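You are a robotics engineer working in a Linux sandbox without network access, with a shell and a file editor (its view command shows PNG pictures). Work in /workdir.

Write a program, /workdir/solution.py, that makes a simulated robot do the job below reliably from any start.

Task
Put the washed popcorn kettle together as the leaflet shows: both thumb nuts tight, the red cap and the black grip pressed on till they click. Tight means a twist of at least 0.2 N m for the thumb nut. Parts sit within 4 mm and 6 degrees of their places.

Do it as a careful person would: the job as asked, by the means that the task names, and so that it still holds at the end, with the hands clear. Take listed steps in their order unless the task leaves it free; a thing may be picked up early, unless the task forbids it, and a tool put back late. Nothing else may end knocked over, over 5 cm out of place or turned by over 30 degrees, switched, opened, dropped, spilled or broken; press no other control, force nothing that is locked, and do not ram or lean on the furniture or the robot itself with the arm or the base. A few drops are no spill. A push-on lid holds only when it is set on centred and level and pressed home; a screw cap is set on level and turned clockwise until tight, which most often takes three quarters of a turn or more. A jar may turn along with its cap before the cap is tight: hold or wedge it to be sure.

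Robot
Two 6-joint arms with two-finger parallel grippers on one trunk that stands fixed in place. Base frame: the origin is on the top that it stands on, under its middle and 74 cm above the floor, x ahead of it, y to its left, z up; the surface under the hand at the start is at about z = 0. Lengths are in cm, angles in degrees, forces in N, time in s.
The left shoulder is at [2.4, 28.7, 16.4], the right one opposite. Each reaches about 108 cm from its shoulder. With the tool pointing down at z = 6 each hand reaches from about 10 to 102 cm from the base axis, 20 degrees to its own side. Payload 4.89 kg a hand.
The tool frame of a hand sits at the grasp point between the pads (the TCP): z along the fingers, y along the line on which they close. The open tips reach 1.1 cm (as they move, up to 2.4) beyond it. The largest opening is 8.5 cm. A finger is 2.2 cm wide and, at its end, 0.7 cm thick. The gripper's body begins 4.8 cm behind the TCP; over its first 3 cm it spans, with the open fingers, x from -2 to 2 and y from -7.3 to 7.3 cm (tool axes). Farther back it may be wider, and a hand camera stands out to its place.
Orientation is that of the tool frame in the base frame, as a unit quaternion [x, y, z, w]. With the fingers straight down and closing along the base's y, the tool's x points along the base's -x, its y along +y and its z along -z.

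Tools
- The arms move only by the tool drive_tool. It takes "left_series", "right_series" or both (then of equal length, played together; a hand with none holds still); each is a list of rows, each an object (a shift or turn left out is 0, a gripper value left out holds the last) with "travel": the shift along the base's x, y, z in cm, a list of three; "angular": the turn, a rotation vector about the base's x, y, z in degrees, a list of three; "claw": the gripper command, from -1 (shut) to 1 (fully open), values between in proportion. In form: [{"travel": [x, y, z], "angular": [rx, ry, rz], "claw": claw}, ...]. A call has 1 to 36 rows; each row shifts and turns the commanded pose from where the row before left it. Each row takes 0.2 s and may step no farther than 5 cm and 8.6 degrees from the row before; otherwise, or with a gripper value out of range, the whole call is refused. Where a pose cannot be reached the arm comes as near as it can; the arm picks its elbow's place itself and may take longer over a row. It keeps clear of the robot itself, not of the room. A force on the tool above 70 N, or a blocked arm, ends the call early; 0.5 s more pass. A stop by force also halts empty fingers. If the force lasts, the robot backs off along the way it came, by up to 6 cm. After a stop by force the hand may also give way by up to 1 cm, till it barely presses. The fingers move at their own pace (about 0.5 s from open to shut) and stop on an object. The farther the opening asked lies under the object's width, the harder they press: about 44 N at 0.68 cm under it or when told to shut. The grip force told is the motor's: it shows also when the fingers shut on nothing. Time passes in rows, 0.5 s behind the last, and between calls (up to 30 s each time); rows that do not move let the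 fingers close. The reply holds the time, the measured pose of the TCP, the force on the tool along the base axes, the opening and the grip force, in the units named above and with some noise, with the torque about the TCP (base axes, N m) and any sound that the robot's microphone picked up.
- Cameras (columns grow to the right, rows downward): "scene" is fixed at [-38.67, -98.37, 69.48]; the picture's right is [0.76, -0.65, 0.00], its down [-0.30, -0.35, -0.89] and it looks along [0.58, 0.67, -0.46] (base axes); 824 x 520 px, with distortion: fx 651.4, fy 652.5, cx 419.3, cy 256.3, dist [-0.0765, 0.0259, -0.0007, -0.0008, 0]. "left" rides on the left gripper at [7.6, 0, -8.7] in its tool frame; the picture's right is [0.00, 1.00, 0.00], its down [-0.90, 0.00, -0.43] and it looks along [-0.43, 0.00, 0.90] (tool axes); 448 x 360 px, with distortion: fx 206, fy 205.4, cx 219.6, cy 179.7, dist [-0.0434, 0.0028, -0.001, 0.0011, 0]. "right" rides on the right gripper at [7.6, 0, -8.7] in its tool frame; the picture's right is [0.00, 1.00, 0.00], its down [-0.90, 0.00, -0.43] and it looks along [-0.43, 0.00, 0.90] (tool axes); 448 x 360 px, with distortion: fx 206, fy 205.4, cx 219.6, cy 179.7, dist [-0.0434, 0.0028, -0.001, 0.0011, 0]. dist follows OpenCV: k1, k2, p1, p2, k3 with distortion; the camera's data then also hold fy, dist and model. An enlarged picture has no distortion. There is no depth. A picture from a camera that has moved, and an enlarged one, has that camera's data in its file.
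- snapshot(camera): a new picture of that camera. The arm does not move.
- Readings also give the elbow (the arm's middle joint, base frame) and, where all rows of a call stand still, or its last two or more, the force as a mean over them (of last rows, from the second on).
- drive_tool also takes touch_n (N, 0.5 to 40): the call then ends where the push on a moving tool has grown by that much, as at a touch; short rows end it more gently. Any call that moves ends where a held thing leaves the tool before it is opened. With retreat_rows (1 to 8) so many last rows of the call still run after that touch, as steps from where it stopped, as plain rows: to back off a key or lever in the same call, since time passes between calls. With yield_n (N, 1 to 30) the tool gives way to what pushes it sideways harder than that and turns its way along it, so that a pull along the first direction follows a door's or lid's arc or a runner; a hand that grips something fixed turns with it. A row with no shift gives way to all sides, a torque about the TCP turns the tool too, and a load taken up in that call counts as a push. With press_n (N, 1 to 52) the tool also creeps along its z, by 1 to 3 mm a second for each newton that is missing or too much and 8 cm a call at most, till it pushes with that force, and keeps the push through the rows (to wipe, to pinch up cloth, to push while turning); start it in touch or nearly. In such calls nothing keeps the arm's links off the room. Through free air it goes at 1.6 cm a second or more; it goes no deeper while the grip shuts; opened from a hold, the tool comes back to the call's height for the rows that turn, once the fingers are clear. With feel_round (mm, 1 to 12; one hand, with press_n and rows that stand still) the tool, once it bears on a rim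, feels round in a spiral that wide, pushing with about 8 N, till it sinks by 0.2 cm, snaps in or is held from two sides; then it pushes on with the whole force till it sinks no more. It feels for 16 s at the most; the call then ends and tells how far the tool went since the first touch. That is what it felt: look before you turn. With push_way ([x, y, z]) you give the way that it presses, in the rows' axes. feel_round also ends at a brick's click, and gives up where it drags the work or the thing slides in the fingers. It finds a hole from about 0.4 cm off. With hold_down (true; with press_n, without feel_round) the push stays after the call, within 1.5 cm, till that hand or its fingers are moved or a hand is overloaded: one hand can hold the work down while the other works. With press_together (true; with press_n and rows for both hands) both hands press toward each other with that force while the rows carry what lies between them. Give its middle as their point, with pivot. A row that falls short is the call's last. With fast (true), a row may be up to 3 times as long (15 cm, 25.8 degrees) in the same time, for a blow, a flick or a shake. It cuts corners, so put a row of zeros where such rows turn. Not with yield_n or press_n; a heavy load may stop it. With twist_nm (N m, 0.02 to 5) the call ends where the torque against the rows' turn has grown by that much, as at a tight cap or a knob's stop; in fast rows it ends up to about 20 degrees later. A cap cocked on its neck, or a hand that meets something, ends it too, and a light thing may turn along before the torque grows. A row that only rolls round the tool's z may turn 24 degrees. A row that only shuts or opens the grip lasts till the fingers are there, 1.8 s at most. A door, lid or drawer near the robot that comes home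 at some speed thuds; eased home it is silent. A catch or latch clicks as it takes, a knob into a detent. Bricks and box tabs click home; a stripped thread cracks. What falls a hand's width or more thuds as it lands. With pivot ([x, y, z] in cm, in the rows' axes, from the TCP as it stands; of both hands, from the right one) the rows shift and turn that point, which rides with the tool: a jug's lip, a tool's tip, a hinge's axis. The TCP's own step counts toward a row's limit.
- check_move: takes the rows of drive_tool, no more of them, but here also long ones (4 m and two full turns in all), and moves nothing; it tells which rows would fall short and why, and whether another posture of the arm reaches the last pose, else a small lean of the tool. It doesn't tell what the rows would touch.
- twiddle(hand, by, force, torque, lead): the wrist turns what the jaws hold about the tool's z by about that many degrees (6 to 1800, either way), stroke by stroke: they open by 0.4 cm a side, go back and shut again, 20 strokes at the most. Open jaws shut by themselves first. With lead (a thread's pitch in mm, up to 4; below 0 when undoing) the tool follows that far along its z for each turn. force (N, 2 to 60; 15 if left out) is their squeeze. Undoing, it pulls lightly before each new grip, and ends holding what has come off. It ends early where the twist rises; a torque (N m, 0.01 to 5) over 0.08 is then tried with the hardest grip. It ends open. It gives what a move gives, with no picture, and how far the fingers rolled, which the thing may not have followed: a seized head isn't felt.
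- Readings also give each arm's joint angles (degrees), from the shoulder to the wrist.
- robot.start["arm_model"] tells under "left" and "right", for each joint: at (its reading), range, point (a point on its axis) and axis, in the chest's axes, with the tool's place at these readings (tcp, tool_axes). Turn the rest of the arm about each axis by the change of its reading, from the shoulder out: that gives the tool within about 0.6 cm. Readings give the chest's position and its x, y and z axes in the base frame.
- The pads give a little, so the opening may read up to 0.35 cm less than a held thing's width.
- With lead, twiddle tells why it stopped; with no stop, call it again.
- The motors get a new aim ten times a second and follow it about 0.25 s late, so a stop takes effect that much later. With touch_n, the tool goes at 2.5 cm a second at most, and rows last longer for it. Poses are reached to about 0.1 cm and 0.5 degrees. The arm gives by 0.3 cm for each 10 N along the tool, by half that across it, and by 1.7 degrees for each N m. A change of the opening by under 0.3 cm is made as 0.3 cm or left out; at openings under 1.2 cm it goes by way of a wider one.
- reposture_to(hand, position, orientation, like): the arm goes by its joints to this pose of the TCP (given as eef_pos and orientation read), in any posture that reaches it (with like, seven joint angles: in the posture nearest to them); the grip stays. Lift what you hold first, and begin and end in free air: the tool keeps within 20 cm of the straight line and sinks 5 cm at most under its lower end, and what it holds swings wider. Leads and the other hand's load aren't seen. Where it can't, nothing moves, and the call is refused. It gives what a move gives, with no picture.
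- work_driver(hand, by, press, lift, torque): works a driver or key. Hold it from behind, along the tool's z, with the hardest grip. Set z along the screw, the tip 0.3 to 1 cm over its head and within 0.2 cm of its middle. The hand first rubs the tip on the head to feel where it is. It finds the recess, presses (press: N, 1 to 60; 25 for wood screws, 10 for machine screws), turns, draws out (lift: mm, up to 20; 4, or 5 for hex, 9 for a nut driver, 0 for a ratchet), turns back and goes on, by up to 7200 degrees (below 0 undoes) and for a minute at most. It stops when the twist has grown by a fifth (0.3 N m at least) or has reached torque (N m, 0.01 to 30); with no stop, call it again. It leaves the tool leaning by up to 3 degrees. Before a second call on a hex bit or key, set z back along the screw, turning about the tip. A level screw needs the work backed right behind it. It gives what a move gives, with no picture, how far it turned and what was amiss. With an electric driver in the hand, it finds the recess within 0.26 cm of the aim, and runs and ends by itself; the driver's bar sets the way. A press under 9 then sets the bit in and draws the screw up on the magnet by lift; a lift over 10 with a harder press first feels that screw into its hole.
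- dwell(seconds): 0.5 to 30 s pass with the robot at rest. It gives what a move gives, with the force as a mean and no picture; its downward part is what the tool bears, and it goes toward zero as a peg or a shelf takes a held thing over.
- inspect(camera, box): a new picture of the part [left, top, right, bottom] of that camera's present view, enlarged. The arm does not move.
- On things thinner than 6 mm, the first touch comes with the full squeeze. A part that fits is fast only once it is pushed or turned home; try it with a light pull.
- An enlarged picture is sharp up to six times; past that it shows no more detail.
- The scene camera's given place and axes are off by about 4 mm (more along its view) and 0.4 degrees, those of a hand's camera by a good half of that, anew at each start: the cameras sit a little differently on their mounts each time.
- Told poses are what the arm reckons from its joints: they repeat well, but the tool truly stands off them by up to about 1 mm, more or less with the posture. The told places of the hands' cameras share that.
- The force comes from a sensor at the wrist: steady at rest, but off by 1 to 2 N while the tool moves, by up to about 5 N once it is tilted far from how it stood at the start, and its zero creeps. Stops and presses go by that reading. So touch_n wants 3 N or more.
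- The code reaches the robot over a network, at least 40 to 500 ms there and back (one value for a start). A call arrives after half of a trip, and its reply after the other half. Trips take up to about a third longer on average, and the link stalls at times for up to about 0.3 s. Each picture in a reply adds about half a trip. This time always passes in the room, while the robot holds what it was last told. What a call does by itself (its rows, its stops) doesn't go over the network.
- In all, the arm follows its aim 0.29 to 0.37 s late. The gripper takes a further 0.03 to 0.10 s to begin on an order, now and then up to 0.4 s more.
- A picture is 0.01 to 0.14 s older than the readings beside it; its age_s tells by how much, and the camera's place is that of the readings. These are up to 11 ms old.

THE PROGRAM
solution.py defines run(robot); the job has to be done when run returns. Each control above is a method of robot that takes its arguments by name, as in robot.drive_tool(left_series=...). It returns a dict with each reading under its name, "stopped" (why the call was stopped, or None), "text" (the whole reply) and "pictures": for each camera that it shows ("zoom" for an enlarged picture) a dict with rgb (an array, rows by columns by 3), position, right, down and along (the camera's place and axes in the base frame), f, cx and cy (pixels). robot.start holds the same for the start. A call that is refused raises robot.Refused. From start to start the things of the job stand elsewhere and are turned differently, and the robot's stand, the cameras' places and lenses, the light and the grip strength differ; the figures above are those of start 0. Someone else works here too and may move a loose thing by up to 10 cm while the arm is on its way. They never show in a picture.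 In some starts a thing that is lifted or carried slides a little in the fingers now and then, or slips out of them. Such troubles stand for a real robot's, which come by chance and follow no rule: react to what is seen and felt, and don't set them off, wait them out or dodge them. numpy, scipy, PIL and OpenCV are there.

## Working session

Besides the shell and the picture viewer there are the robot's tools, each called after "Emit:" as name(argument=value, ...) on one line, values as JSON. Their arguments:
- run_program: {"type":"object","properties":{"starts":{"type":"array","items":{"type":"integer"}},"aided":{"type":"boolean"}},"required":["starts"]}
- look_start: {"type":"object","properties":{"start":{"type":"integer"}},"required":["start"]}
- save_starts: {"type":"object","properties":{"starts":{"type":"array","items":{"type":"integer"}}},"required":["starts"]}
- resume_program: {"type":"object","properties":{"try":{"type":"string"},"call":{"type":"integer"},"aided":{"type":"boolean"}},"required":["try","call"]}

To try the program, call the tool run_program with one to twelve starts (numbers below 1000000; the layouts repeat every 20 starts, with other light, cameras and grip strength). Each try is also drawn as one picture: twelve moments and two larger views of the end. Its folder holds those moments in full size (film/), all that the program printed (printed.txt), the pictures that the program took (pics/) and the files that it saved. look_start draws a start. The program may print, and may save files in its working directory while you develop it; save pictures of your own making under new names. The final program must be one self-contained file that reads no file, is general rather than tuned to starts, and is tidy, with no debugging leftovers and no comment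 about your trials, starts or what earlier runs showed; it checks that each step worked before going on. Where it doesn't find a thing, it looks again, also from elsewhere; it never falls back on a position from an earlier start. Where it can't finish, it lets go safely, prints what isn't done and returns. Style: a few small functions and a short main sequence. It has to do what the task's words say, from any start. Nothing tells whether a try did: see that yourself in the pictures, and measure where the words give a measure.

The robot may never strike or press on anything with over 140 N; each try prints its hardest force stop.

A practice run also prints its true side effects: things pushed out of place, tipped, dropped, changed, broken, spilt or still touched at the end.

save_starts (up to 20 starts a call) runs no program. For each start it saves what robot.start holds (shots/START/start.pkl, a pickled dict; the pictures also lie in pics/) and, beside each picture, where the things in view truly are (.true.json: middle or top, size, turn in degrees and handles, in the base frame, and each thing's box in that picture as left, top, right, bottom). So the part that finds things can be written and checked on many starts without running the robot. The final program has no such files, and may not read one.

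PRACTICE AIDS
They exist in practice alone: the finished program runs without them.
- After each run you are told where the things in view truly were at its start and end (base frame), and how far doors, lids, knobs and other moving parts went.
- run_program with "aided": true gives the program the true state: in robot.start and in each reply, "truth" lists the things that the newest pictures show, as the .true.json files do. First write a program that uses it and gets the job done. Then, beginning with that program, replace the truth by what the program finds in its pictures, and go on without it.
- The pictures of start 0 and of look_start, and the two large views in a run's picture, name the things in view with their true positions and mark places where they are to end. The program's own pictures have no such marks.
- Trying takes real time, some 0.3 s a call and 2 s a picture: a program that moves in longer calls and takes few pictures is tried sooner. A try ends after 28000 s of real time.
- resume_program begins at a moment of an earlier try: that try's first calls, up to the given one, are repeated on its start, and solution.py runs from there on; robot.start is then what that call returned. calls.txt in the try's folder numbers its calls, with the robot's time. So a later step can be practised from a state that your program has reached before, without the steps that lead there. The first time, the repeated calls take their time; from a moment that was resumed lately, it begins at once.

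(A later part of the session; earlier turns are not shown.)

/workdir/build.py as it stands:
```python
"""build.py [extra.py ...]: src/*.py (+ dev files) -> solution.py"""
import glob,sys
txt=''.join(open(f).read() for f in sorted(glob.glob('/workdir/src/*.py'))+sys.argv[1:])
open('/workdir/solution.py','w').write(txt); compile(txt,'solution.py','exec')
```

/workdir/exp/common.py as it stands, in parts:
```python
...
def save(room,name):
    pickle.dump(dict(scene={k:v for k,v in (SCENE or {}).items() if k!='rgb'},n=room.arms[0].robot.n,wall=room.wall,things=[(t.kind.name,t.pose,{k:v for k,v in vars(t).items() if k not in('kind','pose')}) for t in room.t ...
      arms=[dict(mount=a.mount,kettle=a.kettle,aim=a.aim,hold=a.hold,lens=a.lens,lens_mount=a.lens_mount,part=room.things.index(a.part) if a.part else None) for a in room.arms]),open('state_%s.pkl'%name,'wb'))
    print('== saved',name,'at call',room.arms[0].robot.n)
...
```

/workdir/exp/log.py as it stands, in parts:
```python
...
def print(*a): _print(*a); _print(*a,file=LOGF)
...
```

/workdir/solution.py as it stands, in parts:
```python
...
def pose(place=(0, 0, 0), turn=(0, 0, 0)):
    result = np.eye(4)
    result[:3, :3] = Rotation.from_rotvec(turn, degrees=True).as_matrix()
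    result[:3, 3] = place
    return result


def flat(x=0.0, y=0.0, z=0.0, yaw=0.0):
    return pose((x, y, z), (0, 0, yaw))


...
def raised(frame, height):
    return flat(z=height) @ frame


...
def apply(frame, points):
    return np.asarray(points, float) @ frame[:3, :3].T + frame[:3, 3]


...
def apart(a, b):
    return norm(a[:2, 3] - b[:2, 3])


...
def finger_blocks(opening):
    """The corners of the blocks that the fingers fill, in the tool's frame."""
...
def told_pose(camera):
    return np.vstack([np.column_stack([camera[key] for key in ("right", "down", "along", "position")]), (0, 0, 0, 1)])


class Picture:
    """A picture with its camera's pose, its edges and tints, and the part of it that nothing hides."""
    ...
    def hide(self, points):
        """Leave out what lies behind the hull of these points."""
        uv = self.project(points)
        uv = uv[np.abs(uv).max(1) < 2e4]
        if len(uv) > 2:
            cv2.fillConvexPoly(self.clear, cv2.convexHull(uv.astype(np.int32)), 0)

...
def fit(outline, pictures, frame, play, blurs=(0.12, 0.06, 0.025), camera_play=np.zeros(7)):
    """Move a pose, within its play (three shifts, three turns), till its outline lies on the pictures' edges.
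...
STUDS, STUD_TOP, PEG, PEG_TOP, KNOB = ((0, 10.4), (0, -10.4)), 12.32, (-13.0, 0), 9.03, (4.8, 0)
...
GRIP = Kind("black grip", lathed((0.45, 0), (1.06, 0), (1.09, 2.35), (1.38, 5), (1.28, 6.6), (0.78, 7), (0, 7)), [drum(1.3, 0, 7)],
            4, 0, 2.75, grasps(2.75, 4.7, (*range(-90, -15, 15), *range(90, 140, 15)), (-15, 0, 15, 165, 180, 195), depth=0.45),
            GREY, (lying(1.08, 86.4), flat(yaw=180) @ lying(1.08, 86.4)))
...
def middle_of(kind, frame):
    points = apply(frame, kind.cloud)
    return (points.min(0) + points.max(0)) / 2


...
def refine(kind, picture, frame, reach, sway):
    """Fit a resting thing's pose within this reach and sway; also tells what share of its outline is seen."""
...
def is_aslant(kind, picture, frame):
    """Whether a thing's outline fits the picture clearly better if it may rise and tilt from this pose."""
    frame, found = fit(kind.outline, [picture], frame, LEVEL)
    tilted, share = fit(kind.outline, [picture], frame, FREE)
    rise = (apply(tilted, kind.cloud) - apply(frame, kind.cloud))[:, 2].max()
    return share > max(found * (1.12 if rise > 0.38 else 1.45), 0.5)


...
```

Emit:
resume_program(try="056_start219", call=667, aided=true)

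```text
start 219: the program ran to its end; ended at 1378 s after 50 calls; force stops 0; side effects: none; picture: runs/058_start219/film.png
truly, at the start (base frame, cm): inner pot middle [58.2, 18.6, 4.1], turned 31.0 degrees; stirrer middle [26.3, -26.2, 6.3], turned -95.0 degrees; crossbar middle [46.1, -30.4, 1.7], turned -91.0 degrees; spacer middle [10.3, -20.7, 0.8], turned 175.0 degrees; half lid middle [19.6, 20.2, 1.5], turned 94.0 degrees; spacer middle [15.1, -7.5, 0.8], turned 76.0 degrees; half lid middle [36.8, 22.9, 1.5], turned -90.0 degrees; thumb nut middle [31.6, -40.5, 0.8], turned -121.0 degrees; thumb nut middle [42.0, -45.5, 0.8], turned -107.0 degrees; handle grip middle [37.1, 38.9, 1.3], turned -88.0 degrees; kettle leaflet middle [63.6, -34.2, 13.3], turned -90.0 degrees; decaf pod carton middle [85.5, -24.0, 5.0], turned 95.0 degrees; lungo pod carton middle [85.5, -35.0, 5.0], turned 88.0 degrees; wooden rest middle [46.1, -30.4, 0.7], turned -91.0 degrees
truly, at the end (base frame, cm): inner pot middle [35.0, -2.1, 6.3], turned -14.0 degrees; crossbar middle [34.9, -2.1, 10.8], turned 90.0 degrees; half lid middle [39.9, -2.1, 11.2], turned 90.0 degrees; spacer middle [34.9, -12.4, 9.8], turned 93.0 degrees; half lid middle [29.9, -2.1, 11.2], turned -91.0 degrees; drive gear middle [34.9, -2.1, 13.3], turned 179.0 degrees; thumb nut middle [34.9, -12.4, 11.8], turned 127.0 degrees; shaft cap middle [34.9, -2.1, 15.0], turned -18.0 degrees; handle grip middle [21.9, -2.0, 10.4], turned 7.0 degrees; kettle shell middle [32.1, -2.0, 6.2], turned -90.0 degrees; wooden rest middle [46.1, -30.4, 0.7], turned -91.0 degrees
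look [34.91, 19.89, 20.0] [2.1, -1.0, -2.5] 7.97 heard 
     crossbar [34.9 -2.1 10.8]
     drive gear [34.9 -2.1 13.3]
     half lid [29.9 -2.1 11.2]
     half lid [39.9 -2.1 11.2]
     handle grip [21.9 -2.  10.4]
     inner pot [35.  -2.1  6.3]
     kettle shell [32.1 -2.   6.2]
     shaft cap [34.9 -2.1 15. ]
     spacer [ 34.9 -12.4   9.8]
     thumb nut [ 34.9 -12.4  11.8]
     thumb nut [34.9  8.4 11.8]
look [34.88, 19.91, 19.98] [1.4, -1.1, -1.7] 7.97 heard 
     crossbar [34.9 -2.1 10.8]
     drive gear [34.9 -2.1 13.3]
     half lid [29.9 -2.1 11.2]
     half lid [39.9 -2.1 11.2]
     handle grip [21.9 -2.  10.4]
     inner pot [35.  -2.1  6.3]
     kettle shell [32.1 -2.   6.2]
     shaft cap [34.9 -2.1 15. ]
     spacer [ 34.9 -12.4   9.8]
     thumb nut [ 34.9 -12.4  11.8]
     thumb nut [34.9  8.4 11.8]
look [21.89, -2.09, 23.9] [-0.1, 0.2, -0.4] 7.97 heard 
     crossbar [34.9 -2.1 10.8]
     drive gear [34.9 -2.1 13.3]
     half lid [29.9 -2.1 11.2]
     half lid [39.9 -2.1 11.2]
     handle grip [21.9 -2.  10.4]
     inner pot [35.  -2.1  6.3]
     kettle shell [32.1 -2.   6.2]
     shaft cap [34.9 -2.1 15. ]
     spacer [ 34.9 -12.4   9.8]
     thumb nut [ 34.9 -12.4  11.8]
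     thumb nut [34.9  8.4 11.8]
     wooden rest [ 46.1 -30.4   0.7]
shut [21.9, -2.06, 14.19] [-0.5, -0.1, 1.0] 2.76 heard 
     handle grip [21.9 -2.  10.4]
     kettle shell [32.1 -2.   6.2]
     shaft cap [34.9 -2.1 15. ]
pull 0.2 [21.89, -2.07, 14.34] [-0.4, -0.5, -0.9] 2.76 heard 
     handle grip [21.9 -2.  10.6]
     kettle shell [32.1 -2.   6.2]
pull 0.5 [21.89, -2.04, 14.64] [-0.7, -0.2, -0.7] 2.76 heard 
     handle grip [21.9 -2.  10.9]
     kettle shell [32.1 -2.   6.2]
end [21.86, -1.97, 21.16] [-0.4, -0.4, -0.7] 4.51 heard 
     handle grip [21.9 -2.  10.4]
     kettle shell [32.1 -2.   6.2]
     shaft cap [34.9 -2.1 15. ]
```

Emit:
resume_program(try="057_start233", call=627, aided=true)

```text
start 233: the program ran to its end; ended at 1311 s after 50 calls; force stops 0; side effects: none; picture: runs/059_start233/film.png
truly, at the start (base frame, cm): inner pot middle [62.8, 13.2, 4.1], turned 111.0 degrees; stirrer middle [29.2, -31.1, 6.3], turned -75.0 degrees; crossbar middle [45.5, -34.0, 1.7], turned -90.0 degrees; spacer middle [37.9, -57.7, 0.8], turned -49.0 degrees; half lid middle [10.0, 17.2, 1.5], turned 79.0 degrees; spacer middle [27.5, -43.7, 0.8], turned -39.0 degrees; half lid middle [34.8, 16.9, 1.5], turned -57.0 degrees; shaft bush middle [14.0, -48.5, 0.7], turned 65.0 degrees; drive gear middle [41.7, 32.0, 0.8], turned 136.0 degrees; thumb nut middle [12.3, -16.1, 0.8], turned -18.0 degrees; thumb nut middle [45.2, -54.5, 0.8], turned 155.0 degrees; shaft cap middle [21.4, -49.5, 0.9], turned -13.0 degrees; handle grip middle [20.3, 23.3, 1.3], turned -6.0 degrees; pod stand leaflet middle [88.6, 22.0, 13.3], turned 90.0 degrees; kettle shell middle [32.2, -7.0, 6.2], turned -90.0 degrees
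truly, at the end (base frame, cm): inner pot middle [35.0, -7.1, 6.3], turned 127.0 degrees; crossbar middle [35.0, -7.0, 10.8], turned 90.0 degrees; half lid middle [30.0, -7.1, 11.2], turned -90.0 degrees; spacer middle [34.9, -17.5, 9.8], turned -128.0 degrees; half lid middle [39.9, -7.2, 11.2], turned 89.0 degrees; drive gear middle [35.0, -7.1, 13.3], turned 90.0 degrees; thumb nut middle [34.9, -17.4, 11.8], turned -87.0 degrees; shaft cap middle [35.0, -7.1, 15.0], turned -88.0 degrees; handle grip middle [21.9, -7.0, 10.3], turned 49.0 degrees; kettle shell middle [32.1, -7.0, 6.2], turned -90.0 degrees; wooden rest middle [45.5, -34.0, 0.7], turned -90.0 degrees
look [34.96, 14.9, 20.0] [1.4, -0.8, 1.1] 8.0 heard 
     crossbar [35.  -7.  10.8]
     drive gear [35.  -7.1 13.3]
     half lid [30.  -7.1 11.2]
     half lid [39.9 -7.2 11.2]
     handle grip [21.9 -7.  10.3]
     inner pot [35.  -7.1  6.3]
     kettle shell [32.1 -7.   6.2]
     shaft cap [35.  -7.1 15. ]
     spacer [ 34.9 -17.5   9.8]
     thumb nut [ 34.9 -17.4  11.8]
     thumb nut [35.   3.4 11.8]
look [34.95, 14.93, 20.0] [0.3, -0.5, -0.2] 8.0 heard 
     crossbar [35.  -7.  10.8]
     drive gear [35.  -7.1 13.3]
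     half lid [30.  -7.1 11.2]
     half lid [39.9 -7.2 11.2]
     handle grip [21.9 -7.  10.3]
     inner pot [35.  -7.1  6.3]
     kettle shell [32.1 -7.   6.2]
     shaft cap [35.  -7.1 15. ]
     spacer [ 34.9 -17.5   9.8]
     thumb nut [ 34.9 -17.4  11.8]
look [21.94, -7.07, 23.99] [1.1, -0.3, -0.4] 8.0 heard 
     crossbar [35.  -7.  10.8]
     drive gear [35.  -7.1 13.3]
     half lid [30.  -7.1 11.2]
     half lid [39.9 -7.2 11.2]
     handle grip [21.9 -7.  10.3]
     inner pot [35.  -7.1  6.3]
     kettle shell [32.1 -7.   6.2]
     shaft cap [35.  -7.1 15. ]
     spacer [ 34.9 -17.5   9.8]
     thumb nut [ 34.9 -17.4  11.8]
     thumb nut [35.   3.4 11.8]
     wooden rest [ 45.5 -34.    0.7]
shut [21.88, -6.99, 14.2] [0.2, -0.9, 0.4] 2.76 heard 
     handle grip [21.9 -7.  10.3]
     kettle shell [32.1 -7.   6.2]
     shaft cap [35.  -7.1 15. ]
pull 0.2 [21.88, -6.99, 14.2] [0.9, -1.0, -6.7] 2.76 heard 
     handle grip [21.9 -7.  10.3]
     kettle shell [32.1 -7.   6.2]
     shaft cap [35.  -7.1 15. ]
pull 0.5 [21.91, -6.96, 14.26] [2.8, -1.7, -13.2] 2.76 heard 
     handle grip [22.  -7.  10.4]
     kettle shell [32.2 -7.   6.2]
     shaft cap [35.1 -7.1 15. ]
end [21.83, -7.01, 21.19] [0.2, 0.1, -0.2] 4.49 heard 
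     handle grip [21.9 -7.  10.3]
     kettle shell [32.1 -7.   6.2]
     shaft cap [35.  -7.1 15. ]
```

```bash
cd /workdir && python3 build.py && md5sum solution.py && sed -n 535,667p runs/056_start219/calls.txt | awk '{printf "%s:%s:%s  ", $1,$2,$4} NR%6==0{print ""}'; echo; ls runs/056_start219/pics | tail -40
```

```text
cdd551443dfe3cc233fc991d08a6d66c  solution.py
535:1101.4:drive_tool  536:1102.6:drive_tool  537:1103.9:drive_tool  538:1105.1:drive_tool  539:1106.3:drive_tool  540:1107.9:drive_tool  
541:1109.1:drive_tool  542:1110.2:drive_tool  543:1111.4:drive_tool  544:1113.1:drive_tool  545:1114.3:drive_tool  546:1115.4:drive_tool  
547:1116.6:drive_tool  548:1117.8:drive_tool  549:1119.6:drive_tool  550:1120.8:drive_tool  551:1121.8:drive_tool  552:1123.0:drive_tool  
553:1124.8:drive_tool  554:1126.0:drive_tool  555:1127.0:drive_tool  556:1128.3:drive_tool  557:1130.1:drive_tool  558:1131.5:drive_tool  
559:1133.9:drive_tool  560:1135.2:drive_tool  561:1136.4:drive_tool  562:1137.6:drive_tool  563:1139.7:drive_tool  564:1139.8:inspect  
565:1141.6:drive_tool  566:1142.1:check_move  567:1147.5:drive_tool  568:1147.8:check_move  569:1154.5:drive_tool  570:1154.7:inspect  
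571:1155.9:drive_tool  572:1159.5:drive_tool  573:1160.7:drive_tool  574:1161.9:drive_tool  575:1162.1:inspect  576:1162.5:check_move  
577:1164.7:drive_tool  578:1165.2:check_move  579:1173.3:drive_tool  580:1174.9:drive_tool  581:1175.1:inspect  582:1180.2:drive_tool  
583:1181.4:drive_tool  584:1183.4:drive_tool  585:1184.7:drive_tool  586:1185.2:check_move  587:1191.1:drive_tool  588:1191.3:inspect  
589:1192.7:drive_tool  590:1193.1:check_move  591:1198.5:drive_tool  592:1198.7:inspect  593:1200.2:drive_tool  594:1203.8:drive_tool  
595:1205.0:drive_tool  596:1206.2:drive_tool  597:1207.5:drive_tool  598:1208.7:drive_tool  599:1208.9:inspect  600:1209.2:check_move  
601:1210.5:drive_tool  602:1211.4:check_move  603:1219.0:drive_tool  604:1219.2:inspect  605:1221.6:drive_tool  606:1222.8:drive_tool  
607:1224.0:drive_tool  608:1225.2:drive_tool  609:1226.5:drive_tool  610:1228.2:drive_tool  611:1229.4:drive_tool  612:1231.8:drive_tool  
613:1233.0:drive_tool  614:1234.2:drive_tool  615:1236.3:drive_tool  616:1236.5:inspect  617:1237.9:drive_tool  618:1238.2:check_move  
619:1241.9:drive_tool  620:1243.7:drive_tool  621:1246.1:drive_tool  622:1247.4:drive_tool  623:1250.4:drive_tool  624:1250.6:inspect  
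625:1252.4:drive_tool  626:1252.8:check_move  627:1257.9:drive_tool  628:1258.1:inspect  629:1259.5:drive_tool  630:1263.1:drive_tool  
631:1264.3:drive_tool  632:1265.5:drive_tool  633:1266.8:drive_tool  634:1268.0:drive_tool  635:1269.2:drive_tool  636:1269.4:inspect  
637:1269.7:check_move  638:1271.0:drive_tool  639:1271.6:check_move  640:1276.2:drive_tool  641:1276.4:inspect  642:1278.8:drive_tool  
643:1280.0:drive_tool  644:1281.8:drive_tool  645:1283.2:drive_tool  646:1284.6:drive_tool  647:1285.8:drive_tool  648:1287.8:drive_tool  
649:1288.0:inspect  650:1289.5:drive_tool  651:1289.8:check_move  652:1293.6:drive_tool  653:1295.5:drive_tool  654:1296.7:drive_tool  
655:1297.9:drive_tool  656:1299.1:drive_tool  657:1301.5:drive_tool  658:1302.8:drive_tool  659:1305.2:drive_tool  660:1307.7:drive_tool  
661:1310.1:drive_tool  662:1312.5:drive_tool  663:1315.5:drive_tool  664:1315.9:check_move  665:1322.9:drive_tool  666:1323.2:check_move  
667:1324.3:drive_tool  
553_zoom.json
553_zoom.png
561_zoom.json
561_zoom.png
567_zoom.json
567_zoom.png
570_zoom.json
570_zoom.png
573_zoom.json
573_zoom.png
584_zoom.json
584_zoom.png
615_zoom.json
615_zoom.png
621_zoom.json
621_zoom.png
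626_zoom.json
626_zoom.png
633_zoom.json
633_zoom.png
640_zoom.json
640_zoom.png
644_zoom.json
644_zoom.png
651_zoom.json
651_zoom.png
656_zoom.json
656_zoom.png
669_zoom.json
669_zoom.png
677_zoom.json
677_zoom.png
681_zoom.json
681_zoom.png
689_zoom.json
689_zoom.png
694_zoom.json
694_zoom.png
702_zoom.json
702_zoom.png
```

```bash
cd /workdir && cat exp/log.py; cat exp/tilt.py | head -40; ls exp; grep -l "askew" runs/*/printed.txt | xargs grep -H "askew" | grep -i "grip\|cap" | cut -c1-160
```

```text
import pickle,time,traceback
np.set_printoptions(suppress=True,linewidth=200,precision=2)
def six(T): return np.concatenate([T[:3,3],Rotation.from_matrix(T[:3,:3]).as_rotvec(degrees=True)]).round(2)
TN={SHELL:'kettle shell',LEAFLET:'kettle leaflet',POT:'inner pot',STIRRER:'stirrer',SPACER:'spacer',BAR:'crossbar',NUT:'thumb nut',LID:'half lid',BUSH:'shaft bush',GEAR:'drive gear',GRIP:'handle grip',CAP:'shaft cap'}
class Spy:
    def __init__(s,robot): s.r=robot; s.start=robot.start; s.Refused=robot.Refused; s.n=0; s.t=0; s.truth=[]; s.last={}
    def __getattr__(s,name):
        def call(**k):
            s.n+=1; r=getattr(s.r,name)(**k); s.t=r.get('t',s.t)
            if r.get('truth'): s.truth=r['truth']
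            if name=='check_move':
                if 'every row' not in r['text']: say('  check_move:',r['text'][:200])
                return r
            if 'right_force' in r: s.last=r
            if r.get('heard'): say('  HEARD',r['heard'])
            if r['stopped'] and 'as much as was asked' not in r['stopped']: say('  STOPPED',name,r['stopped'][:220])
            if name=='twiddle': say('  twiddle',r.get('fingers rolled'),r.get('strokes'),r[k['hand']+'_eef_pos'],r[k['hand']+'_force'])
            if 'press_n' in k: a='left' if 'left_series' in k else 'right'; say('  press',k['press_n'],r[a+'_eef_pos'],r[a+'_force'],r[a+'_wrist_torque'])
            return r
        return call
SPY=None; RECS=[]; T0=time.time()
LOGF=open('log.txt','w',buffering=1); _print=print
def say(*a): _print('%3d %4.0f'%(SPY.n,SPY.t),*a,file=LOGF)
def print(*a): _print(*a); _print(*a,file=LOGF)
def true_of(kind,frame):
    c=middle_of(kind,frame); T=[u for u in SPY.truth if u['name']==TN.get(kind)]
    if not T: return ''
    u=min(T,key=lambda u:norm(u['centre']-c)); return 'true-c %s yaw %s tilt %s'%((u['centre']-c).round(1),u['yaw'],u['tilt'])
def wrap_(name,after,before=None,cls=None):
    f=getattr(cls,name) if cls else globals()[name]
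    def g(*a,**k):
        m=before(*a,**k) if before else None
        try: r=f(*a,**k)
        except Trouble as e: say('  !',name,type(e).__name__,e); raise
        if after: after(r,m,*a,**k)
        return r
    setattr(cls,name,g) if cls else globals().__setitem__(name,g)
def _pic(r,m,arm,around=None): r.n,r.tool,r.opening,r.wood,r.side=SPY.n,arm.tool,arm.opening,arm.wood,arm.side
wrap_('picture',_pic,cls=Arm)
def rec(tag,kind,p,frame,res,**k): RECS.append(dict(tag=tag,kind=kind.name,n=p.n,cam=p.pose,tool=p.tool,opening=p.opening,wood=p.wood,start=frame,frame=res[0],found=res[1],truth=SPY.truth,**k))
def _refine(r,m,kind,p,frame,reach,sway):
    rec('refine',kind,p,frame,r,reach=reach); d=step_between(frame,r[0])
    say('   see',p.side[0],kind.name,'%.2f'%r[1],'at',six(r[0])[:3],'yaw %.1f tilt %.0f n %d'%(yaw_of(r[0]),tilt_of(r[0]),len(Trace(p,kind.outline,r[0]).points)),'d',d[0][:2],'%.1f'%d[1][2],true_of(kind,r[0]) if r[1]>.5 else '')
wrap_('refine',_refine)
KIND={k.outline:k for k in list(TN)}
def _fit(r,m,outline,pics,frame,play,*a,**k):
    if 'camera_play' in k: say('  calib %.2f'%r[1],six(r[0]))
    elif not a and outline in KIND:
        rec('free' if play is FREE else 'shut',KIND[outline],pics[0],frame,r); say('   free' if play is FREE else '   shut','%.2f'%r[1],'w',pics[0].opening,six(inv(frame)@r[0]))
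wrap_('fit',_fit)
wrap_('calibrate',lambda r,m,arm,shell: say('  mount',arm.side,six(arm.mount),'%.4f'%np.linalg.det(arm.mount)))
wrap_('table_edge',lambda r,m,p: say('edge',r))
wrap_('travel',lambda r,m,arm,goal,*a: say('  travel',arm.side[0],goal[:3,3].round(),'lean %d'%(180-tilt_of(goal)),'%.0fs'%(SPY.t-m)) if SPY.t-m>9 else 0,lambda *a:SPY.t,cls=Arm)
wrap_('fit_on',None,lambda room,thing,f: say('=====',thing.kind.name,thing.pose[:2,3].round(1),'real %.0f'%(time.time()-T0)))
def _take(r,m,thing,o):
    r,goal=r; say('  took',r.side,'lean %d/%d'%(180-tilt_of(r.tool),180-tilt_of(inv(r.hold))),'hold',six(r.hold)[:3],'w',r.opening)
    if not goal.entries: say('  >> STAGING',goal.place[:2,3],'tilt %.0f -> %.0f'%(tilt_of(thing.pose),tilt_of(goal.place)))
wrap_('take',_take)
wrap_('has_slid',lambda r,m,arm: say('  SLID' if r else '  firm',six(inv(m)@arm.hold) if r else '','w',arm.opening),lambda arm:arm.hold)
wrap_('sink',lambda r,m,arm,h: say('    sink %.2f'%r,arm.tool[:3,3],'F',SPY.last[arm.side+'_force'],'calls',SPY.n-m),lambda *a:SPY.n)
wrap_('thread',lambda r,m,arm,tool,e,h: say('  thread',e,'hop',r))
wrap_('lower',lambda r,m,arm,place,*a: say('  lower',r,'part-seat',(arm.tool@arm.hold-place)[:3,3]))
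for n in ('screw_down','press_home','sight'): wrap_(n,lambda r,m,room,thing,n=n: say(' ',n,thing.kind.name,r) if n!='sight' or not r else 0)
wrap_('is_aslant',lambda r,m,k,p,f: say('  ASLANT',k.name) if r else 0)
for n in ('put_back','find','pinch_up'): wrap_(n,None,lambda *a,n=n: say('  >>',n))
_run=run
def run(robot):
    global SPY
    SPY=Spy(robot)
    try: _run(SPY)
    except Exception: traceback.print_exc()
    pickle.dump(RECS,open('recs.pkl','wb')); say('END real %.0f cpu %.0f'%(time.time()-T0,time.process_time()))
def tilt_of(frame): return np.degrees(np.arccos(np.clip(frame[2, 2], -1, 1)))
common.py
e1.py
e2.py
e3.py
e4.py
e5.py
e6.py
farpot.py
flip.py
lay.py
log.py
r144.py
r169.py
r169b.py
r196.py
r196b.py
r212.py
r219.py
sab.py
sab2.py
selfcol.py
selfcol2.py
slant.py
survey_only.py
tilt.py
runs/038_start152/printed.txt:black grip: it sits askew
runs/041_start158/printed.txt:black grip: it sits askew
runs/045_start180/printed.txt:black grip: it sits askew
runs/046_start192/printed.txt:black grip: it sits askew
runs/050_start200/printed.txt:black grip: it sits askew
runs/050_start208/printed.txt:black grip: it sits askew
runs/056_start219/printed.txt:black grip: it sits askew
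```

```bash
cd /workdir && cat runs/*/log.txt | grep HEARD | sed 's/.*HEARD//' | sort | uniq -c | sort -rn | head -20; echo; for f in runs/038_start152 runs/041_start158 runs/045_start180 runs/046_start192 runs/050_start200 runs/050_start208; do ls $f | tr '\n' ' '; echo; done; echo; grep -h -B3 "HEARD.*snap" runs/*/log.txt | grep -v "^--" | awk '{print $3,$4}' | grep press | sort | uniq -c
```

```text
     47  snap
      7  thud

calls.txt film film.png log.txt pics printed.txt recs.pkl solution.py 
calls.txt film film.png pics printed.txt solution.py 
calls.txt film film.png pics printed.txt solution.py 
calls.txt film film.png pics printed.txt solution.py 
calls.txt film film.png pics printed.txt solution.py 
calls.txt film film.png pics printed.txt solution.py 

     31 press 16
     29 press 20
     14 press 24
      5 press 28
      1 press 32
```

```bash
cd /workdir && sed -n 470,535p runs/056_start219/calls.txt | awk '{printf "%s:%s:%s  ", $1,$2,$4} NR%6==0{print ""}'; echo; python3 - <<'EOF'
from PIL import Image, ImageDraw
ns=[553,561,567,570,573,584,615,621,626,633,640,644,651,656,669]
W=Image.new('RGB',(5*320,3*257))
for i,n in enumerate(ns):
    im=Image.open(f'runs/056_start219/pics/{n}_zoom.png').convert('RGB').resize((320,257)); ImageDraw.Draw(im).text((3,3),str(n),fill='yellow'); W.paste(im,(i%5*320,i//5*257))
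W.save('/tmp/g219.png')
EOF
```

```text
470:1006.5:check_move  471:1010.5:drive_tool  472:1010.7:inspect  473:1012.4:drive_tool  474:1012.7:check_move  475:1017.0:drive_tool  
476:1017.2:inspect  477:1020.0:drive_tool  478:1023.6:drive_tool  479:1024.8:drive_tool  480:1026.0:drive_tool  481:1027.3:drive_tool  
482:1029.1:drive_tool  483:1029.3:inspect  484:1029.7:check_move  485:1030.9:drive_tool  486:1031.5:check_move  487:1035.7:drive_tool  
488:1035.9:inspect  489:1038.3:drive_tool  490:1039.5:drive_tool  491:1040.8:drive_tool  492:1042.0:drive_tool  493:1043.9:drive_tool  
494:1046.6:drive_tool  495:1047.9:drive_tool  496:1049.2:drive_tool  497:1051.2:drive_tool  498:1051.4:inspect  499:1052.2:inspect  
500:1053.7:drive_tool  501:1054.0:check_move  502:1058.7:drive_tool  503:1058.8:inspect  504:1060.3:drive_tool  505:1063.9:drive_tool  
506:1065.1:drive_tool  507:1066.3:drive_tool  508:1067.6:drive_tool  509:1068.8:drive_tool  510:1070.0:drive_tool  511:1070.2:inspect  
512:1070.5:check_move  513:1072.0:drive_tool  514:1072.5:check_move  515:1080.6:drive_tool  516:1082.1:drive_tool  517:1082.3:inspect  
518:1082.8:check_move  519:1084.0:drive_tool  520:1084.2:inspect  521:1084.8:check_move  522:1085.8:drive_tool  523:1086.0:inspect  
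524:1088.3:drive_tool  525:1089.6:drive_tool  526:1090.8:drive_tool  527:1092.0:drive_tool  528:1093.2:drive_tool  529:1094.8:drive_tool  
530:1096.0:drive_tool  531:1097.4:drive_tool  532:1097.8:check_move  533:1098.8:drive_tool  534:1099.0:inspect  535:1101.4:drive_tool  
```

View /tmp/g219.png

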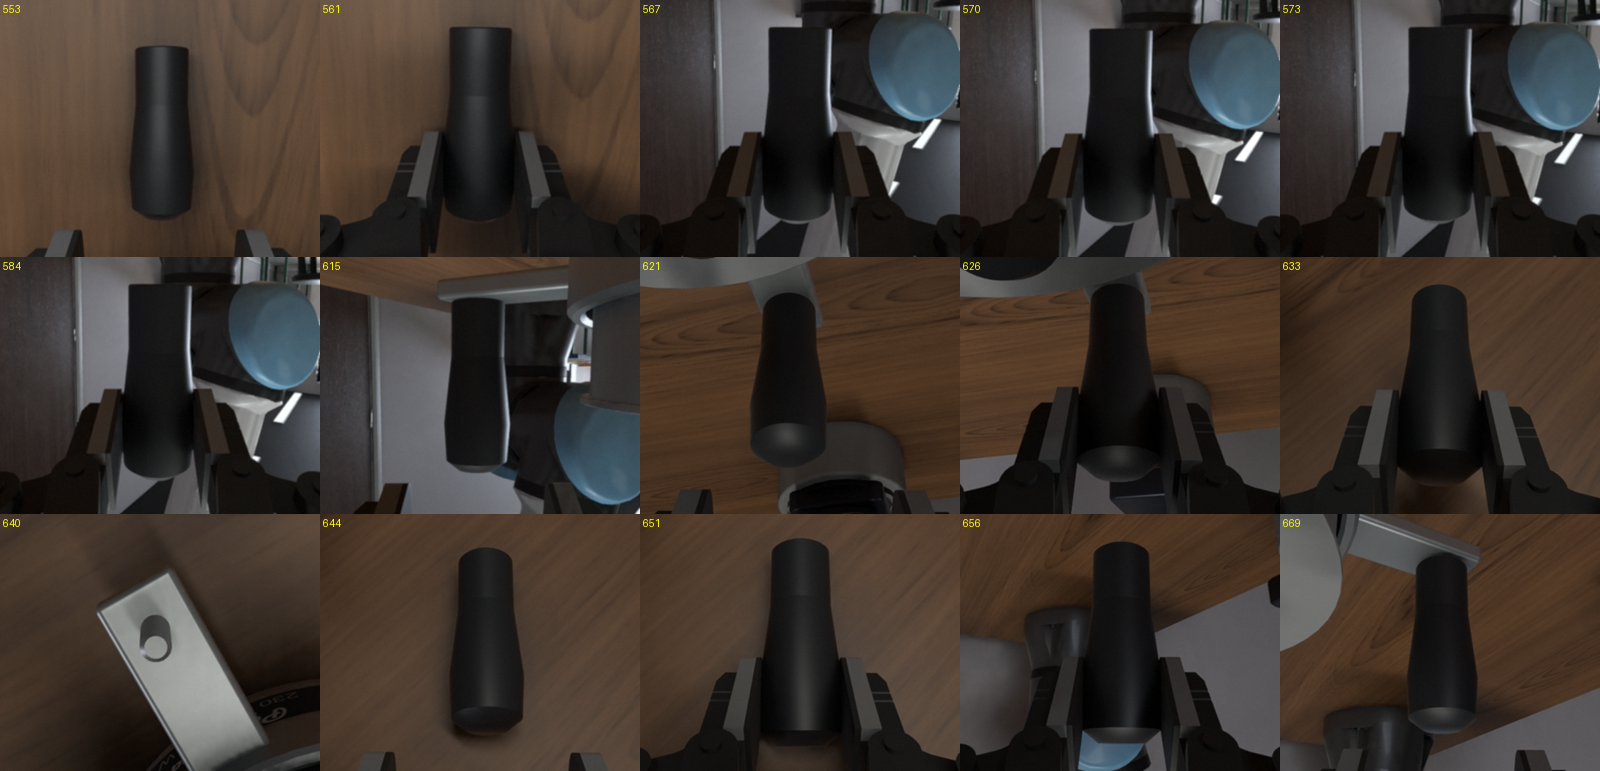

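```bash
cd /workdir && cat > exp/heard.py <<'EOF'
def run(robot):
    s=robot.start
    print('heard',s.get('heard'),'| stopped',s['stopped'],[(s[a+'_eef_pos'],s[a+'_force'],s[a+'_width']) for a in ('left','right')])
    for u in {u['name']:u for c in ('scene','left','right') for u in robot.snapshot(camera=c)['truth']}.values():
        if u['name'] in('handle grip','kettle shell'): print('    ',u['name'],u['centre'],u['tilt'],u['yaw'])
EOF
python3 build.py exp/heard.py; grep -n -A75 "===== black grip" runs/038_start152/log.txt | cut -c1-170
```

```text
432:809 1372 ===== black grip [ 42.5 -26.5] real 1100
433-813 1379    see r peg 0.96 at [21.9   3.08  0.  ] yaw 0.1 tilt 0 n 56 d [-0. -0.] 0.0 
434-817 1388    see r black grip 0.92 at [ 42.46 -26.52   1.08] yaw -13.1 tilt 86 n 146 d [-0.01 -0.07] 0.2 
435-817 1388    see r black grip 0.92 at [ 42.46 -26.52   1.08] yaw -13.1 tilt 86 n 146 d [-0.01 -0.07] 0.2 
436-817 1388    see r black grip 0.23 at [ 35.72 -25.45   1.08] yaw 175.8 tilt 86 n 149 d [ 0.06 -0.6 ] 9.1 
437-825 1402    shut 0.92 w 2.76 [ 0.   -0.08 -0.03 -0.73 -0.   -0.05]
438-825 1402    free 0.96 w 2.76 [-0.04 -0.01  0.01 -0.07 -0.    0.  ]
439-827 1404   took right lean 18/75 hold [4.73 0.05 3.18] w 2.76
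440-830 1410    free 0.97 w 2.76 [ 0.1   0.01 -0.    0.28 -0.58  0.  ]
441-830 1410   firm  w 2.76
442-835 1420     sink 0.04 [22.84  1.45 13.76] F [-3.6, -2.0, -2.7] calls 1
443-835 1420   thread 2.13 hop [0. 0. 0.]
444-837 1424     sink 0.68 [22.88  1.48 12.37] F [-3.8, -1.5, -0.9] calls 2
445-837 1424   lower True part-seat [0.09 0.05 0.09]
446-840 1427    see r black grip 0.97 at [22.18  2.83  6.9 ] yaw 0.1 tilt 0 n 144 d [ 0.29 -0.25] 0.0 
447-black grip: it sits askew
448-846 1447   travel l [15.  5. 16.] lean 60 18s
449-847 1447    see l black grip 0.90 at [21.96  3.09  6.9 ] yaw 0.1 tilt 0 n 148 d [-0.22  0.26] -0.0 
450-855 1460    shut 0.87 w 2.76 [-0.11  0.01  0.    0.    0.   -0.  ]
451-855 1460    free 0.94 w 2.76 [-0.16  0.06 -0.06  0.07 -0.95  0.  ]
452-857 1464   took left lean 59/59 hold [ 4.3  -0.03  4.34] w 2.76
453-857 1464   >> STAGING [ 42.46 -26.52] tilt 0 -> 86
454-860 1478   travel l [ 37. -25.   8.] lean 30 14s
455-861 1478    free 0.91 w 2.76 [ 0.12 -0.02  0.13  0.38  2.36  0.01]
456-861 1478   SLID [ 0.12 -0.02  0.12  0.38  2.36  0.02] w 2.76
457-864 1480    free 0.90 w 2.76 [-0.02 -0.03 -0.05  0.1   0.49  0.  ]
458-864 1480   firm  w 2.76
459-865 1486   lower True part-seat [0.08 0.   0.16]
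460-871 1502   travel l [23.  4. 20.] lean 9 12s
461-872 1502    see l peg 1.00 at [21.87  3.1   0.  ] yaw 0.1 tilt 0 n 56 d [-0.02  0.02] 0.0 
462-876 1516   travel l [ 37. -23.  10.] lean 18 12s
463-877 1516    see l black grip 0.97 at [ 42.78 -26.25   1.08] yaw -15.4 tilt 86 n 146 d [0.33 0.27] -2.2 
464-877 1516    see l black grip 0.97 at [ 42.78 -26.25   1.08] yaw -15.4 tilt 86 n 146 d [0.33 0.27] -2.2 
465-877 1516    see l black grip 0.28 at [ 36.07 -24.83   1.08] yaw 172.7 tilt 86 n 149 d [0.42 0.11] 5.8 
466-885 1530    shut 0.92 w 2.76 [ 0.   -0.01 -0.04  0.41 -0.    0.03]
467-885 1530    free 0.95 w 2.76 [ 0.04  0.01  0.    0.14 -0.7  -0.  ]
468-887 1532   took left lean 18/75 hold [ 4.66 -0.01  3.14] w 2.76
469-890 1539    free 0.90 w 2.76 [-0.06  0.01  0.01  0.04  0.21  0.  ]
470-890 1539   firm  w 2.76
471-894 1547     sink 0.05 [22.4   4.91 13.69] F [1.2, 0.2, 4.9] calls 1
472-894 1547   thread 2.13 hop [0. 0. 0.]
473-896 1551     sink 0.64 [22.43  4.85 12.25] F [0.7, -0.1, 6.6] calls 2
474-896 1551   lower True part-seat [ 0.07 -0.08  0.05]
475-899 1555    see l black grip 0.86 at [22.06  3.24  6.9 ] yaw 0.1 tilt 0 n 145 d [0.19 0.14] 0.0 
476-899 1555 ##### OK black grip
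477-899 1555 ##### SABOTAGE red cap beside [ 43.5 -25.8   0. ]
478-903 1569   travel r [ 28. -37.   8.] lean 45 14s
479-904 1569    see r red cap 0.89 at [ 23.51 -41.79   0.  ] yaw -0.5 tilt 0 n 111 d [-0.01 -0.13] 0.0 
480-904 1569    see r red cap 0.89 at [ 23.51 -41.79   0.  ] yaw -0.5 tilt 0 n 111 d [-0.01 -0.13] 0.0 
481-904 1569    see r red cap 0.35 at [ 22.99 -42.23   1.  ] yaw -141.9 tilt 90 n 96 d [-1.39 -0.56] -141.4 
482-904 1569    see r red cap 0.66 at [ 23.57 -41.74   1.7 ] yaw 179.5 tilt 180 n 111 d [ 0.03 -0.07] 0.0 
483-911 1581    shut 0.94 w 1.96 [ 0.01 -0.05  0.    0.    0.    0.  ]
484-911 1581    free 0.96 w 1.96 [-0.01  0.   -0.02  0.26  0.22  0.  ]
485-913 1583   took right lean 45/45 hold [-0.76 -0.05  3.03] w 1.96
486-913 1583   >> STAGING [ 44.33 -25.97] tilt 0 -> 90
487-916 1595   lower True part-seat [-0.02 -0.08  0.25]
488-918 1598   >> find
489-927 1611    see r red cap 0.42 at [ 40.53 -28.07   0.  ] yaw -0.5 tilt 0 n 109 d [ 0.04 -0.07] 0.0 
490-927 1611    see r red cap 0.86 at [ 39.86 -28.34   1.  ] yaw -152.2 tilt 90 n 73 d [-1.49 -0.34] -151.7 
491-927 1611    see r red cap 0.32 at [ 40.46 -27.91   1.7 ] yaw 179.5 tilt 180 n 109 d [-0.04  0.09] 0.0 
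492-927 1611 ===== red cap [ 39.9 -28.3] real 1301
493-931 1617    see r shaft 0.92 at [34.9   3.11  2.5 ] yaw -0.4 tilt 0 n 109 d [0.02 0.02] -0.5 
494-931 1617   ! take Trouble no hand gets to it
495-red cap: no hand gets to it
496-932 1617    see r shaft 0.92 at [34.9   3.11  2.5 ] yaw -0.5 tilt 0 n 109 d [0.02 0.02] -0.6 
497-932 1617   ! take Trouble no hand gets to it
498-red cap: no hand gets to it
499-933 1617    see r shaft 0.91 at [34.89  3.11  2.5 ] yaw -0.6 tilt 0 n 109 d [0.01 0.02] -0.7 
500-933 1617   ! take Trouble no hand gets to it
501-red cap: no hand gets to it
502-933 1617   >> pinch_up
503-939 1636   >> put_back
504-942 1644   lower True part-seat [ 0.   -0.04  0.02]
505-948 1653    see r shaft 0.93 at [34.9  3.1  2.5] yaw -0.5 tilt 0 n 109 d [0.02 0.02] -0.6 
506-952 1668   travel l [ 34. -23.   8.] lean 45 14s
507-953 1668    see l red cap 0.93 at [ 27.5  -26.66   0.99] yaw -135.9 tilt 90 n 96 d [ 0.25 -0.25] 16.2 
```

Emit:
resume_program(try="056_start219", call=577, aided=true)

```text
start 219: the program ran to its end; ended at 1166 s after 3 calls; force stops 0; side effects: pk grip is still touched; picture: runs/060_start219/film.png
truly, at the start (base frame, cm): inner pot middle [58.2, 18.6, 4.1], turned 31.0 degrees; stirrer middle [26.3, -26.2, 6.3], turned -95.0 degrees; crossbar middle [46.1, -30.4, 1.7], turned -91.0 degrees; spacer middle [10.3, -20.7, 0.8], turned 175.0 degrees; half lid middle [19.6, 20.2, 1.5], turned 94.0 degrees; spacer middle [15.1, -7.5, 0.8], turned 76.0 degrees; half lid middle [36.8, 22.9, 1.5], turned -90.0 degrees; thumb nut middle [31.6, -40.5, 0.8], turned -121.0 degrees; thumb nut middle [42.0, -45.5, 0.8], turned -107.0 degrees; handle grip middle [37.1, 38.9, 1.3], turned -88.0 degrees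; kettle leaflet middle [63.6, -34.2, 13.3], turned -90.0 degrees; decaf pod carton middle [85.5, -24.0, 5.0], turned 95.0 degrees; lungo pod carton middle [85.5, -35.0, 5.0], turned 88.0 degrees; wooden rest middle [46.1, -30.4, 0.7], turned -91.0 degrees
truly, at the end (base frame, cm): inner pot middle [34.9, -2.1, 6.3], turned -14.0 degrees; crossbar middle [34.9, -2.1, 10.8], turned 90.0 degrees; half lid middle [39.9, -2.1, 11.2], turned 90.0 degrees; half lid middle [29.9, -2.1, 11.2], turned -91.0 degrees; drive gear middle [34.9, -2.1, 13.3], turned 179.0 degrees; thumb nut middle [34.9, -12.4, 11.8], turned 127.0 degrees; thumb nut middle [34.9, 8.4, 11.8], turned -69.0 degrees; shaft cap middle [21.2, -41.2, 0.9], turned 58.0 degrees; handle grip middle [21.9, -2.0, 20.3], turned 60.0 degrees; kettle shell middle [32.1, -2.0, 6.2], turned -90.0 degrees; wooden rest middle [46.1, -30.4, 0.7], turned -91.0 degrees
heard pop | stopped None [([41.97, 35.96, 46.06], [-0.7, -0.3, -0.8], 3.79), ([23.06, -2.27, 23.73], [1.5, -2.5, -0.8], 2.76)]
     handle grip [21.9, -2.0, 20.3] 1 60.0
     kettle shell [32.1, -2.0, 6.2] 0 -90.0
```

Emit:
resume_program(try="056_start219", call=561, aided=true)

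```text
start 219: the program ran to its end; ended at 1137 s after 3 calls; force stops 0; side effects: pk grip is still touched; picture: runs/061_start219/film.png
truly, at the start (base frame, cm): inner pot middle [58.2, 18.6, 4.1], turned 31.0 degrees; stirrer middle [26.3, -26.2, 6.3], turned -95.0 degrees; crossbar middle [46.1, -30.4, 1.7], turned -91.0 degrees; spacer middle [10.3, -20.7, 0.8], turned 175.0 degrees; half lid middle [19.6, 20.2, 1.5], turned 94.0 degrees; spacer middle [15.1, -7.5, 0.8], turned 76.0 degrees; half lid middle [36.8, 22.9, 1.5], turned -90.0 degrees; thumb nut middle [31.6, -40.5, 0.8], turned -121.0 degrees; thumb nut middle [42.0, -45.5, 0.8], turned -107.0 degrees; handle grip middle [37.1, 38.9, 1.3], turned -88.0 degrees; kettle leaflet middle [63.6, -34.2, 13.3], turned -90.0 degrees; decaf pod carton middle [85.5, -24.0, 5.0], turned 95.0 degrees; lungo pod carton middle [85.5, -35.0, 5.0], turned 88.0 degrees; wooden rest middle [46.1, -30.4, 0.7], turned -91.0 degrees
truly, at the end (base frame, cm): inner pot middle [35.0, -2.1, 6.3], turned -14.0 degrees; crossbar middle [35.0, -2.1, 10.8], turned 89.0 degrees; half lid middle [39.9, -2.1, 11.2], turned 89.0 degrees; spacer middle [34.9, -12.4, 9.8], turned 93.0 degrees; half lid middle [30.0, -2.0, 11.2], turned -91.0 degrees; drive gear middle [35.0, -2.1, 13.3], turned 179.0 degrees; thumb nut middle [34.9, -12.4, 11.8], turned 127.0 degrees; thumb nut middle [35.0, 8.4, 11.8], turned -69.0 degrees; shaft cap middle [21.2, -41.2, 0.9], turned 58.0 degrees; handle grip middle [22.0, -1.9, 10.3], turned 60.0 degrees; kettle shell middle [32.2, -2.0, 6.2], turned -90.0 degrees; wooden rest middle [46.1, -30.4, 0.7], turned -91.0 degrees
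heard None | stopped stopped in row 3 (left hand): the force on the tool changed by as much as was asked; the commanded pose now lies on the row's line, as far along as the tool got [([22.91, -0.3, 12.21], [-6.2, 1.6, 1.5], 2.81), ([38.04, -61.99, 46.03], [-0.3, 0.1, -0.3], 6.77)]
     handle grip [22.0, -1.9, 10.3] 0 60.0
     kettle shell [32.2, -2.0, 6.2] 0 -90.0
```

```bash
cd /workdir && python3 build.py && cat runs/056_start219/pics/615_zoom.json && cat > /tmp/askew.py <<'EOF'
import sys,json,glob,re,numpy as np
sys.path.insert(0,'/workdir')
from solution import *
from PIL import Image
np.set_printoptions(suppress=True,precision=2,linewidth=200)
LM=np.eye(4); LM[:3,0]=(0,1,0); LM[:3,1]=(-.9026,0,-.4305); LM[:3,2]=(-.4305,0,.9026); LM[:3,3]=(7.6,0,-8.7)
def load(f):
    d=json.load(open(f)); d['rgb']=np.array(Image.open(f[:-5]+'.png').convert('RGB')); return d
def pic(d,cam,opening):
    p=Picture(d,cam,np.zeros(2))
    for c in finger_blocks(opening): p.hide(apply(cam@inv(LM),c))
    return p
def peek(f): return told_pose(json.load(open(f)))
for run_ in sys.argv[1:]:
    fs=sorted(glob.glob(run_+'/pics/*_zoom.json'),key=lambda f:int(f.split('/')[-1].split('_')[0]))
    T=[peek(f)@inv(LM) for f in fs]
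    cal=[i for i,t in enumerate(T[:70]) if abs(t[2,3]-17)<.4 and t[2,2]<-.999][:32]
    if len(cal)!=32: print(run_,'cal',len(cal)); continue
    c=T[cal[0]][:2,3]; M=[];F=[]
    for idx in (cal[:16],cal[16:]):
        ps=[pic(load(fs[i]),peek(fs[i]),8.5) for i in idx]; b=ps[0].pose
        fr,found=fit(shell_marks,ps,flat(*c),(0.5,0.5,0.05,0,0,1),(0.25,0.12,0.06,0.03,0.015),camera_play=(0.3,0.3,0.3,0.4,0.4,0.4,0.5))
        M.append(inv(b)@ps[0].pose);F.append(fr)
    B=[F[1]@inv(F[0]),np.eye(4)]
    place=raised(F[1]@flat(*PEG),6.9); place[2,3]=6.9
    for f,t in zip(fs,T):
        g=apply(inv(t),place[:3,3]+(0,0,4.7))
        if abs(g[1])<.6 and abs(g[0])<2.5 and 8<g[2]<10.5 and t[2,2]>-.9:
            d=load(f); side=0 if d.get('camera',d.get('of'))=='left' else 1 if d.get('camera',d.get('of'))=='right' else int(t[1,2]>0)
            p=pic(d,B[side]@told_pose(d)@M[side],3.8)
            fr,found=refine(GRIP,p,place,0.8,45); s=middle_of(GRIP,place)-p.pose[:3,3]; s/=norm(s); o=(fr-place)[:3,3]
            print(run_[5:],f.split('/')[-1][:4],'LR'[side],'elev %3.0f found %.2f apart %.2f across %.2f'%(np.degrees(np.arcsin(-s[2])),found,apart(fr,place),norm(np.cross(o,s))),'aslant',is_aslant(GRIP,p,fr),flush=True)
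EOF
time python3 /tmp/askew.py runs/056_start219 runs/041_start158 runs/045_start180 runs/046_start192 runs/050_start200 runs/050_start208 runs/057_start23[1-8]
```

```text
{"position": [31.66, 14.64, 9.85], "right": [0.8646, -0.5025, -0.0083], "down": [0.0757, 0.1138, 0.9907], "along": [-0.4967, -0.8571, 0.1364], "f": 622.5, "cx": 221.5, "cy": 250.3, "age_s": 0.042}056_start219 615_ L elev  -2 found 0.82 apart 0.42 across 0.14 aslant False
056_start219 621_ R elev  41 found 0.80 apart 0.09 across 0.06 aslant False
056_start219 669_ R elev  26 found 0.87 apart 0.09 across 0.09 aslant False
041_start158 639_ L elev  -2 found 0.96 apart 0.43 across 0.06 aslant False
041_start158 644_ L elev  26 found 0.74 apart 0.10 across 0.07 aslant False
041_start158 688_ L elev  26 found 0.79 apart 0.11 across 0.09 aslant False
045_start180 598_ L elev  -3 found 0.98 apart 0.42 across 0.05 aslant False
045_start180 602_ L elev  40 found 0.85 apart 0.09 across 0.08 aslant False
045_start180 654_ L elev  27 found 0.78 apart 0.15 across 0.12 aslant False
046_start192 572_ L elev  -3 found 0.86 apart 0.36 across 0.02 aslant False
046_start192 577_ L elev  10 found 0.95 apart 0.07 across 0.06 aslant False
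046_start192 630_ L elev  -5 found 0.88 apart 0.21 across 0.06 aslant False
050_start200 573_ L elev  -3 found 0.98 apart 0.48 across 0.05 aslant False
050_start200 577_ L elev  40 found 0.86 apart 0.13 across 0.12 aslant False
050_start200 633_ R elev  26 found 0.89 apart 0.12 across 0.05 aslant False
050_start208 604_ L elev   0 found 0.95 apart 0.32 across 0.03 aslant False
050_start208 608_ L elev  11 found 0.77 apart 0.18 across 0.05 aslant False
050_start208 679_ L elev  -2 found 0.89 apart 0.21 across 0.07 aslant False
057_start231 674_ L elev  26 found 0.86 apart 0.07 across 0.07 aslant False
057_start232 615_ L elev  -4 found 0.88 apart 0.08 across 0.01 aslant False
057_start233 625_ L elev  26 found 0.91 apart 0.04 across 0.04 aslant False
057_start234 796_ L elev  11 found 0.93 apart 0.35 across 0.09 aslant False
057_start235 721_ R elev  -4 found 0.99 apart 0.08 across 0.03 aslant False
057_start236 658_ L elev  26 found 0.83 apart 0.07 across 0.05 aslant False
057_start237 676_ L elev  -4 found 0.92 apart 0.24 across 0.05 aslant False
057_start238 606_ L elev  -6 found 0.93 apart 0.17 across 0.03 aslant False
real	0m29.735s
user	0m25.015s
sys	0m0.604s
```

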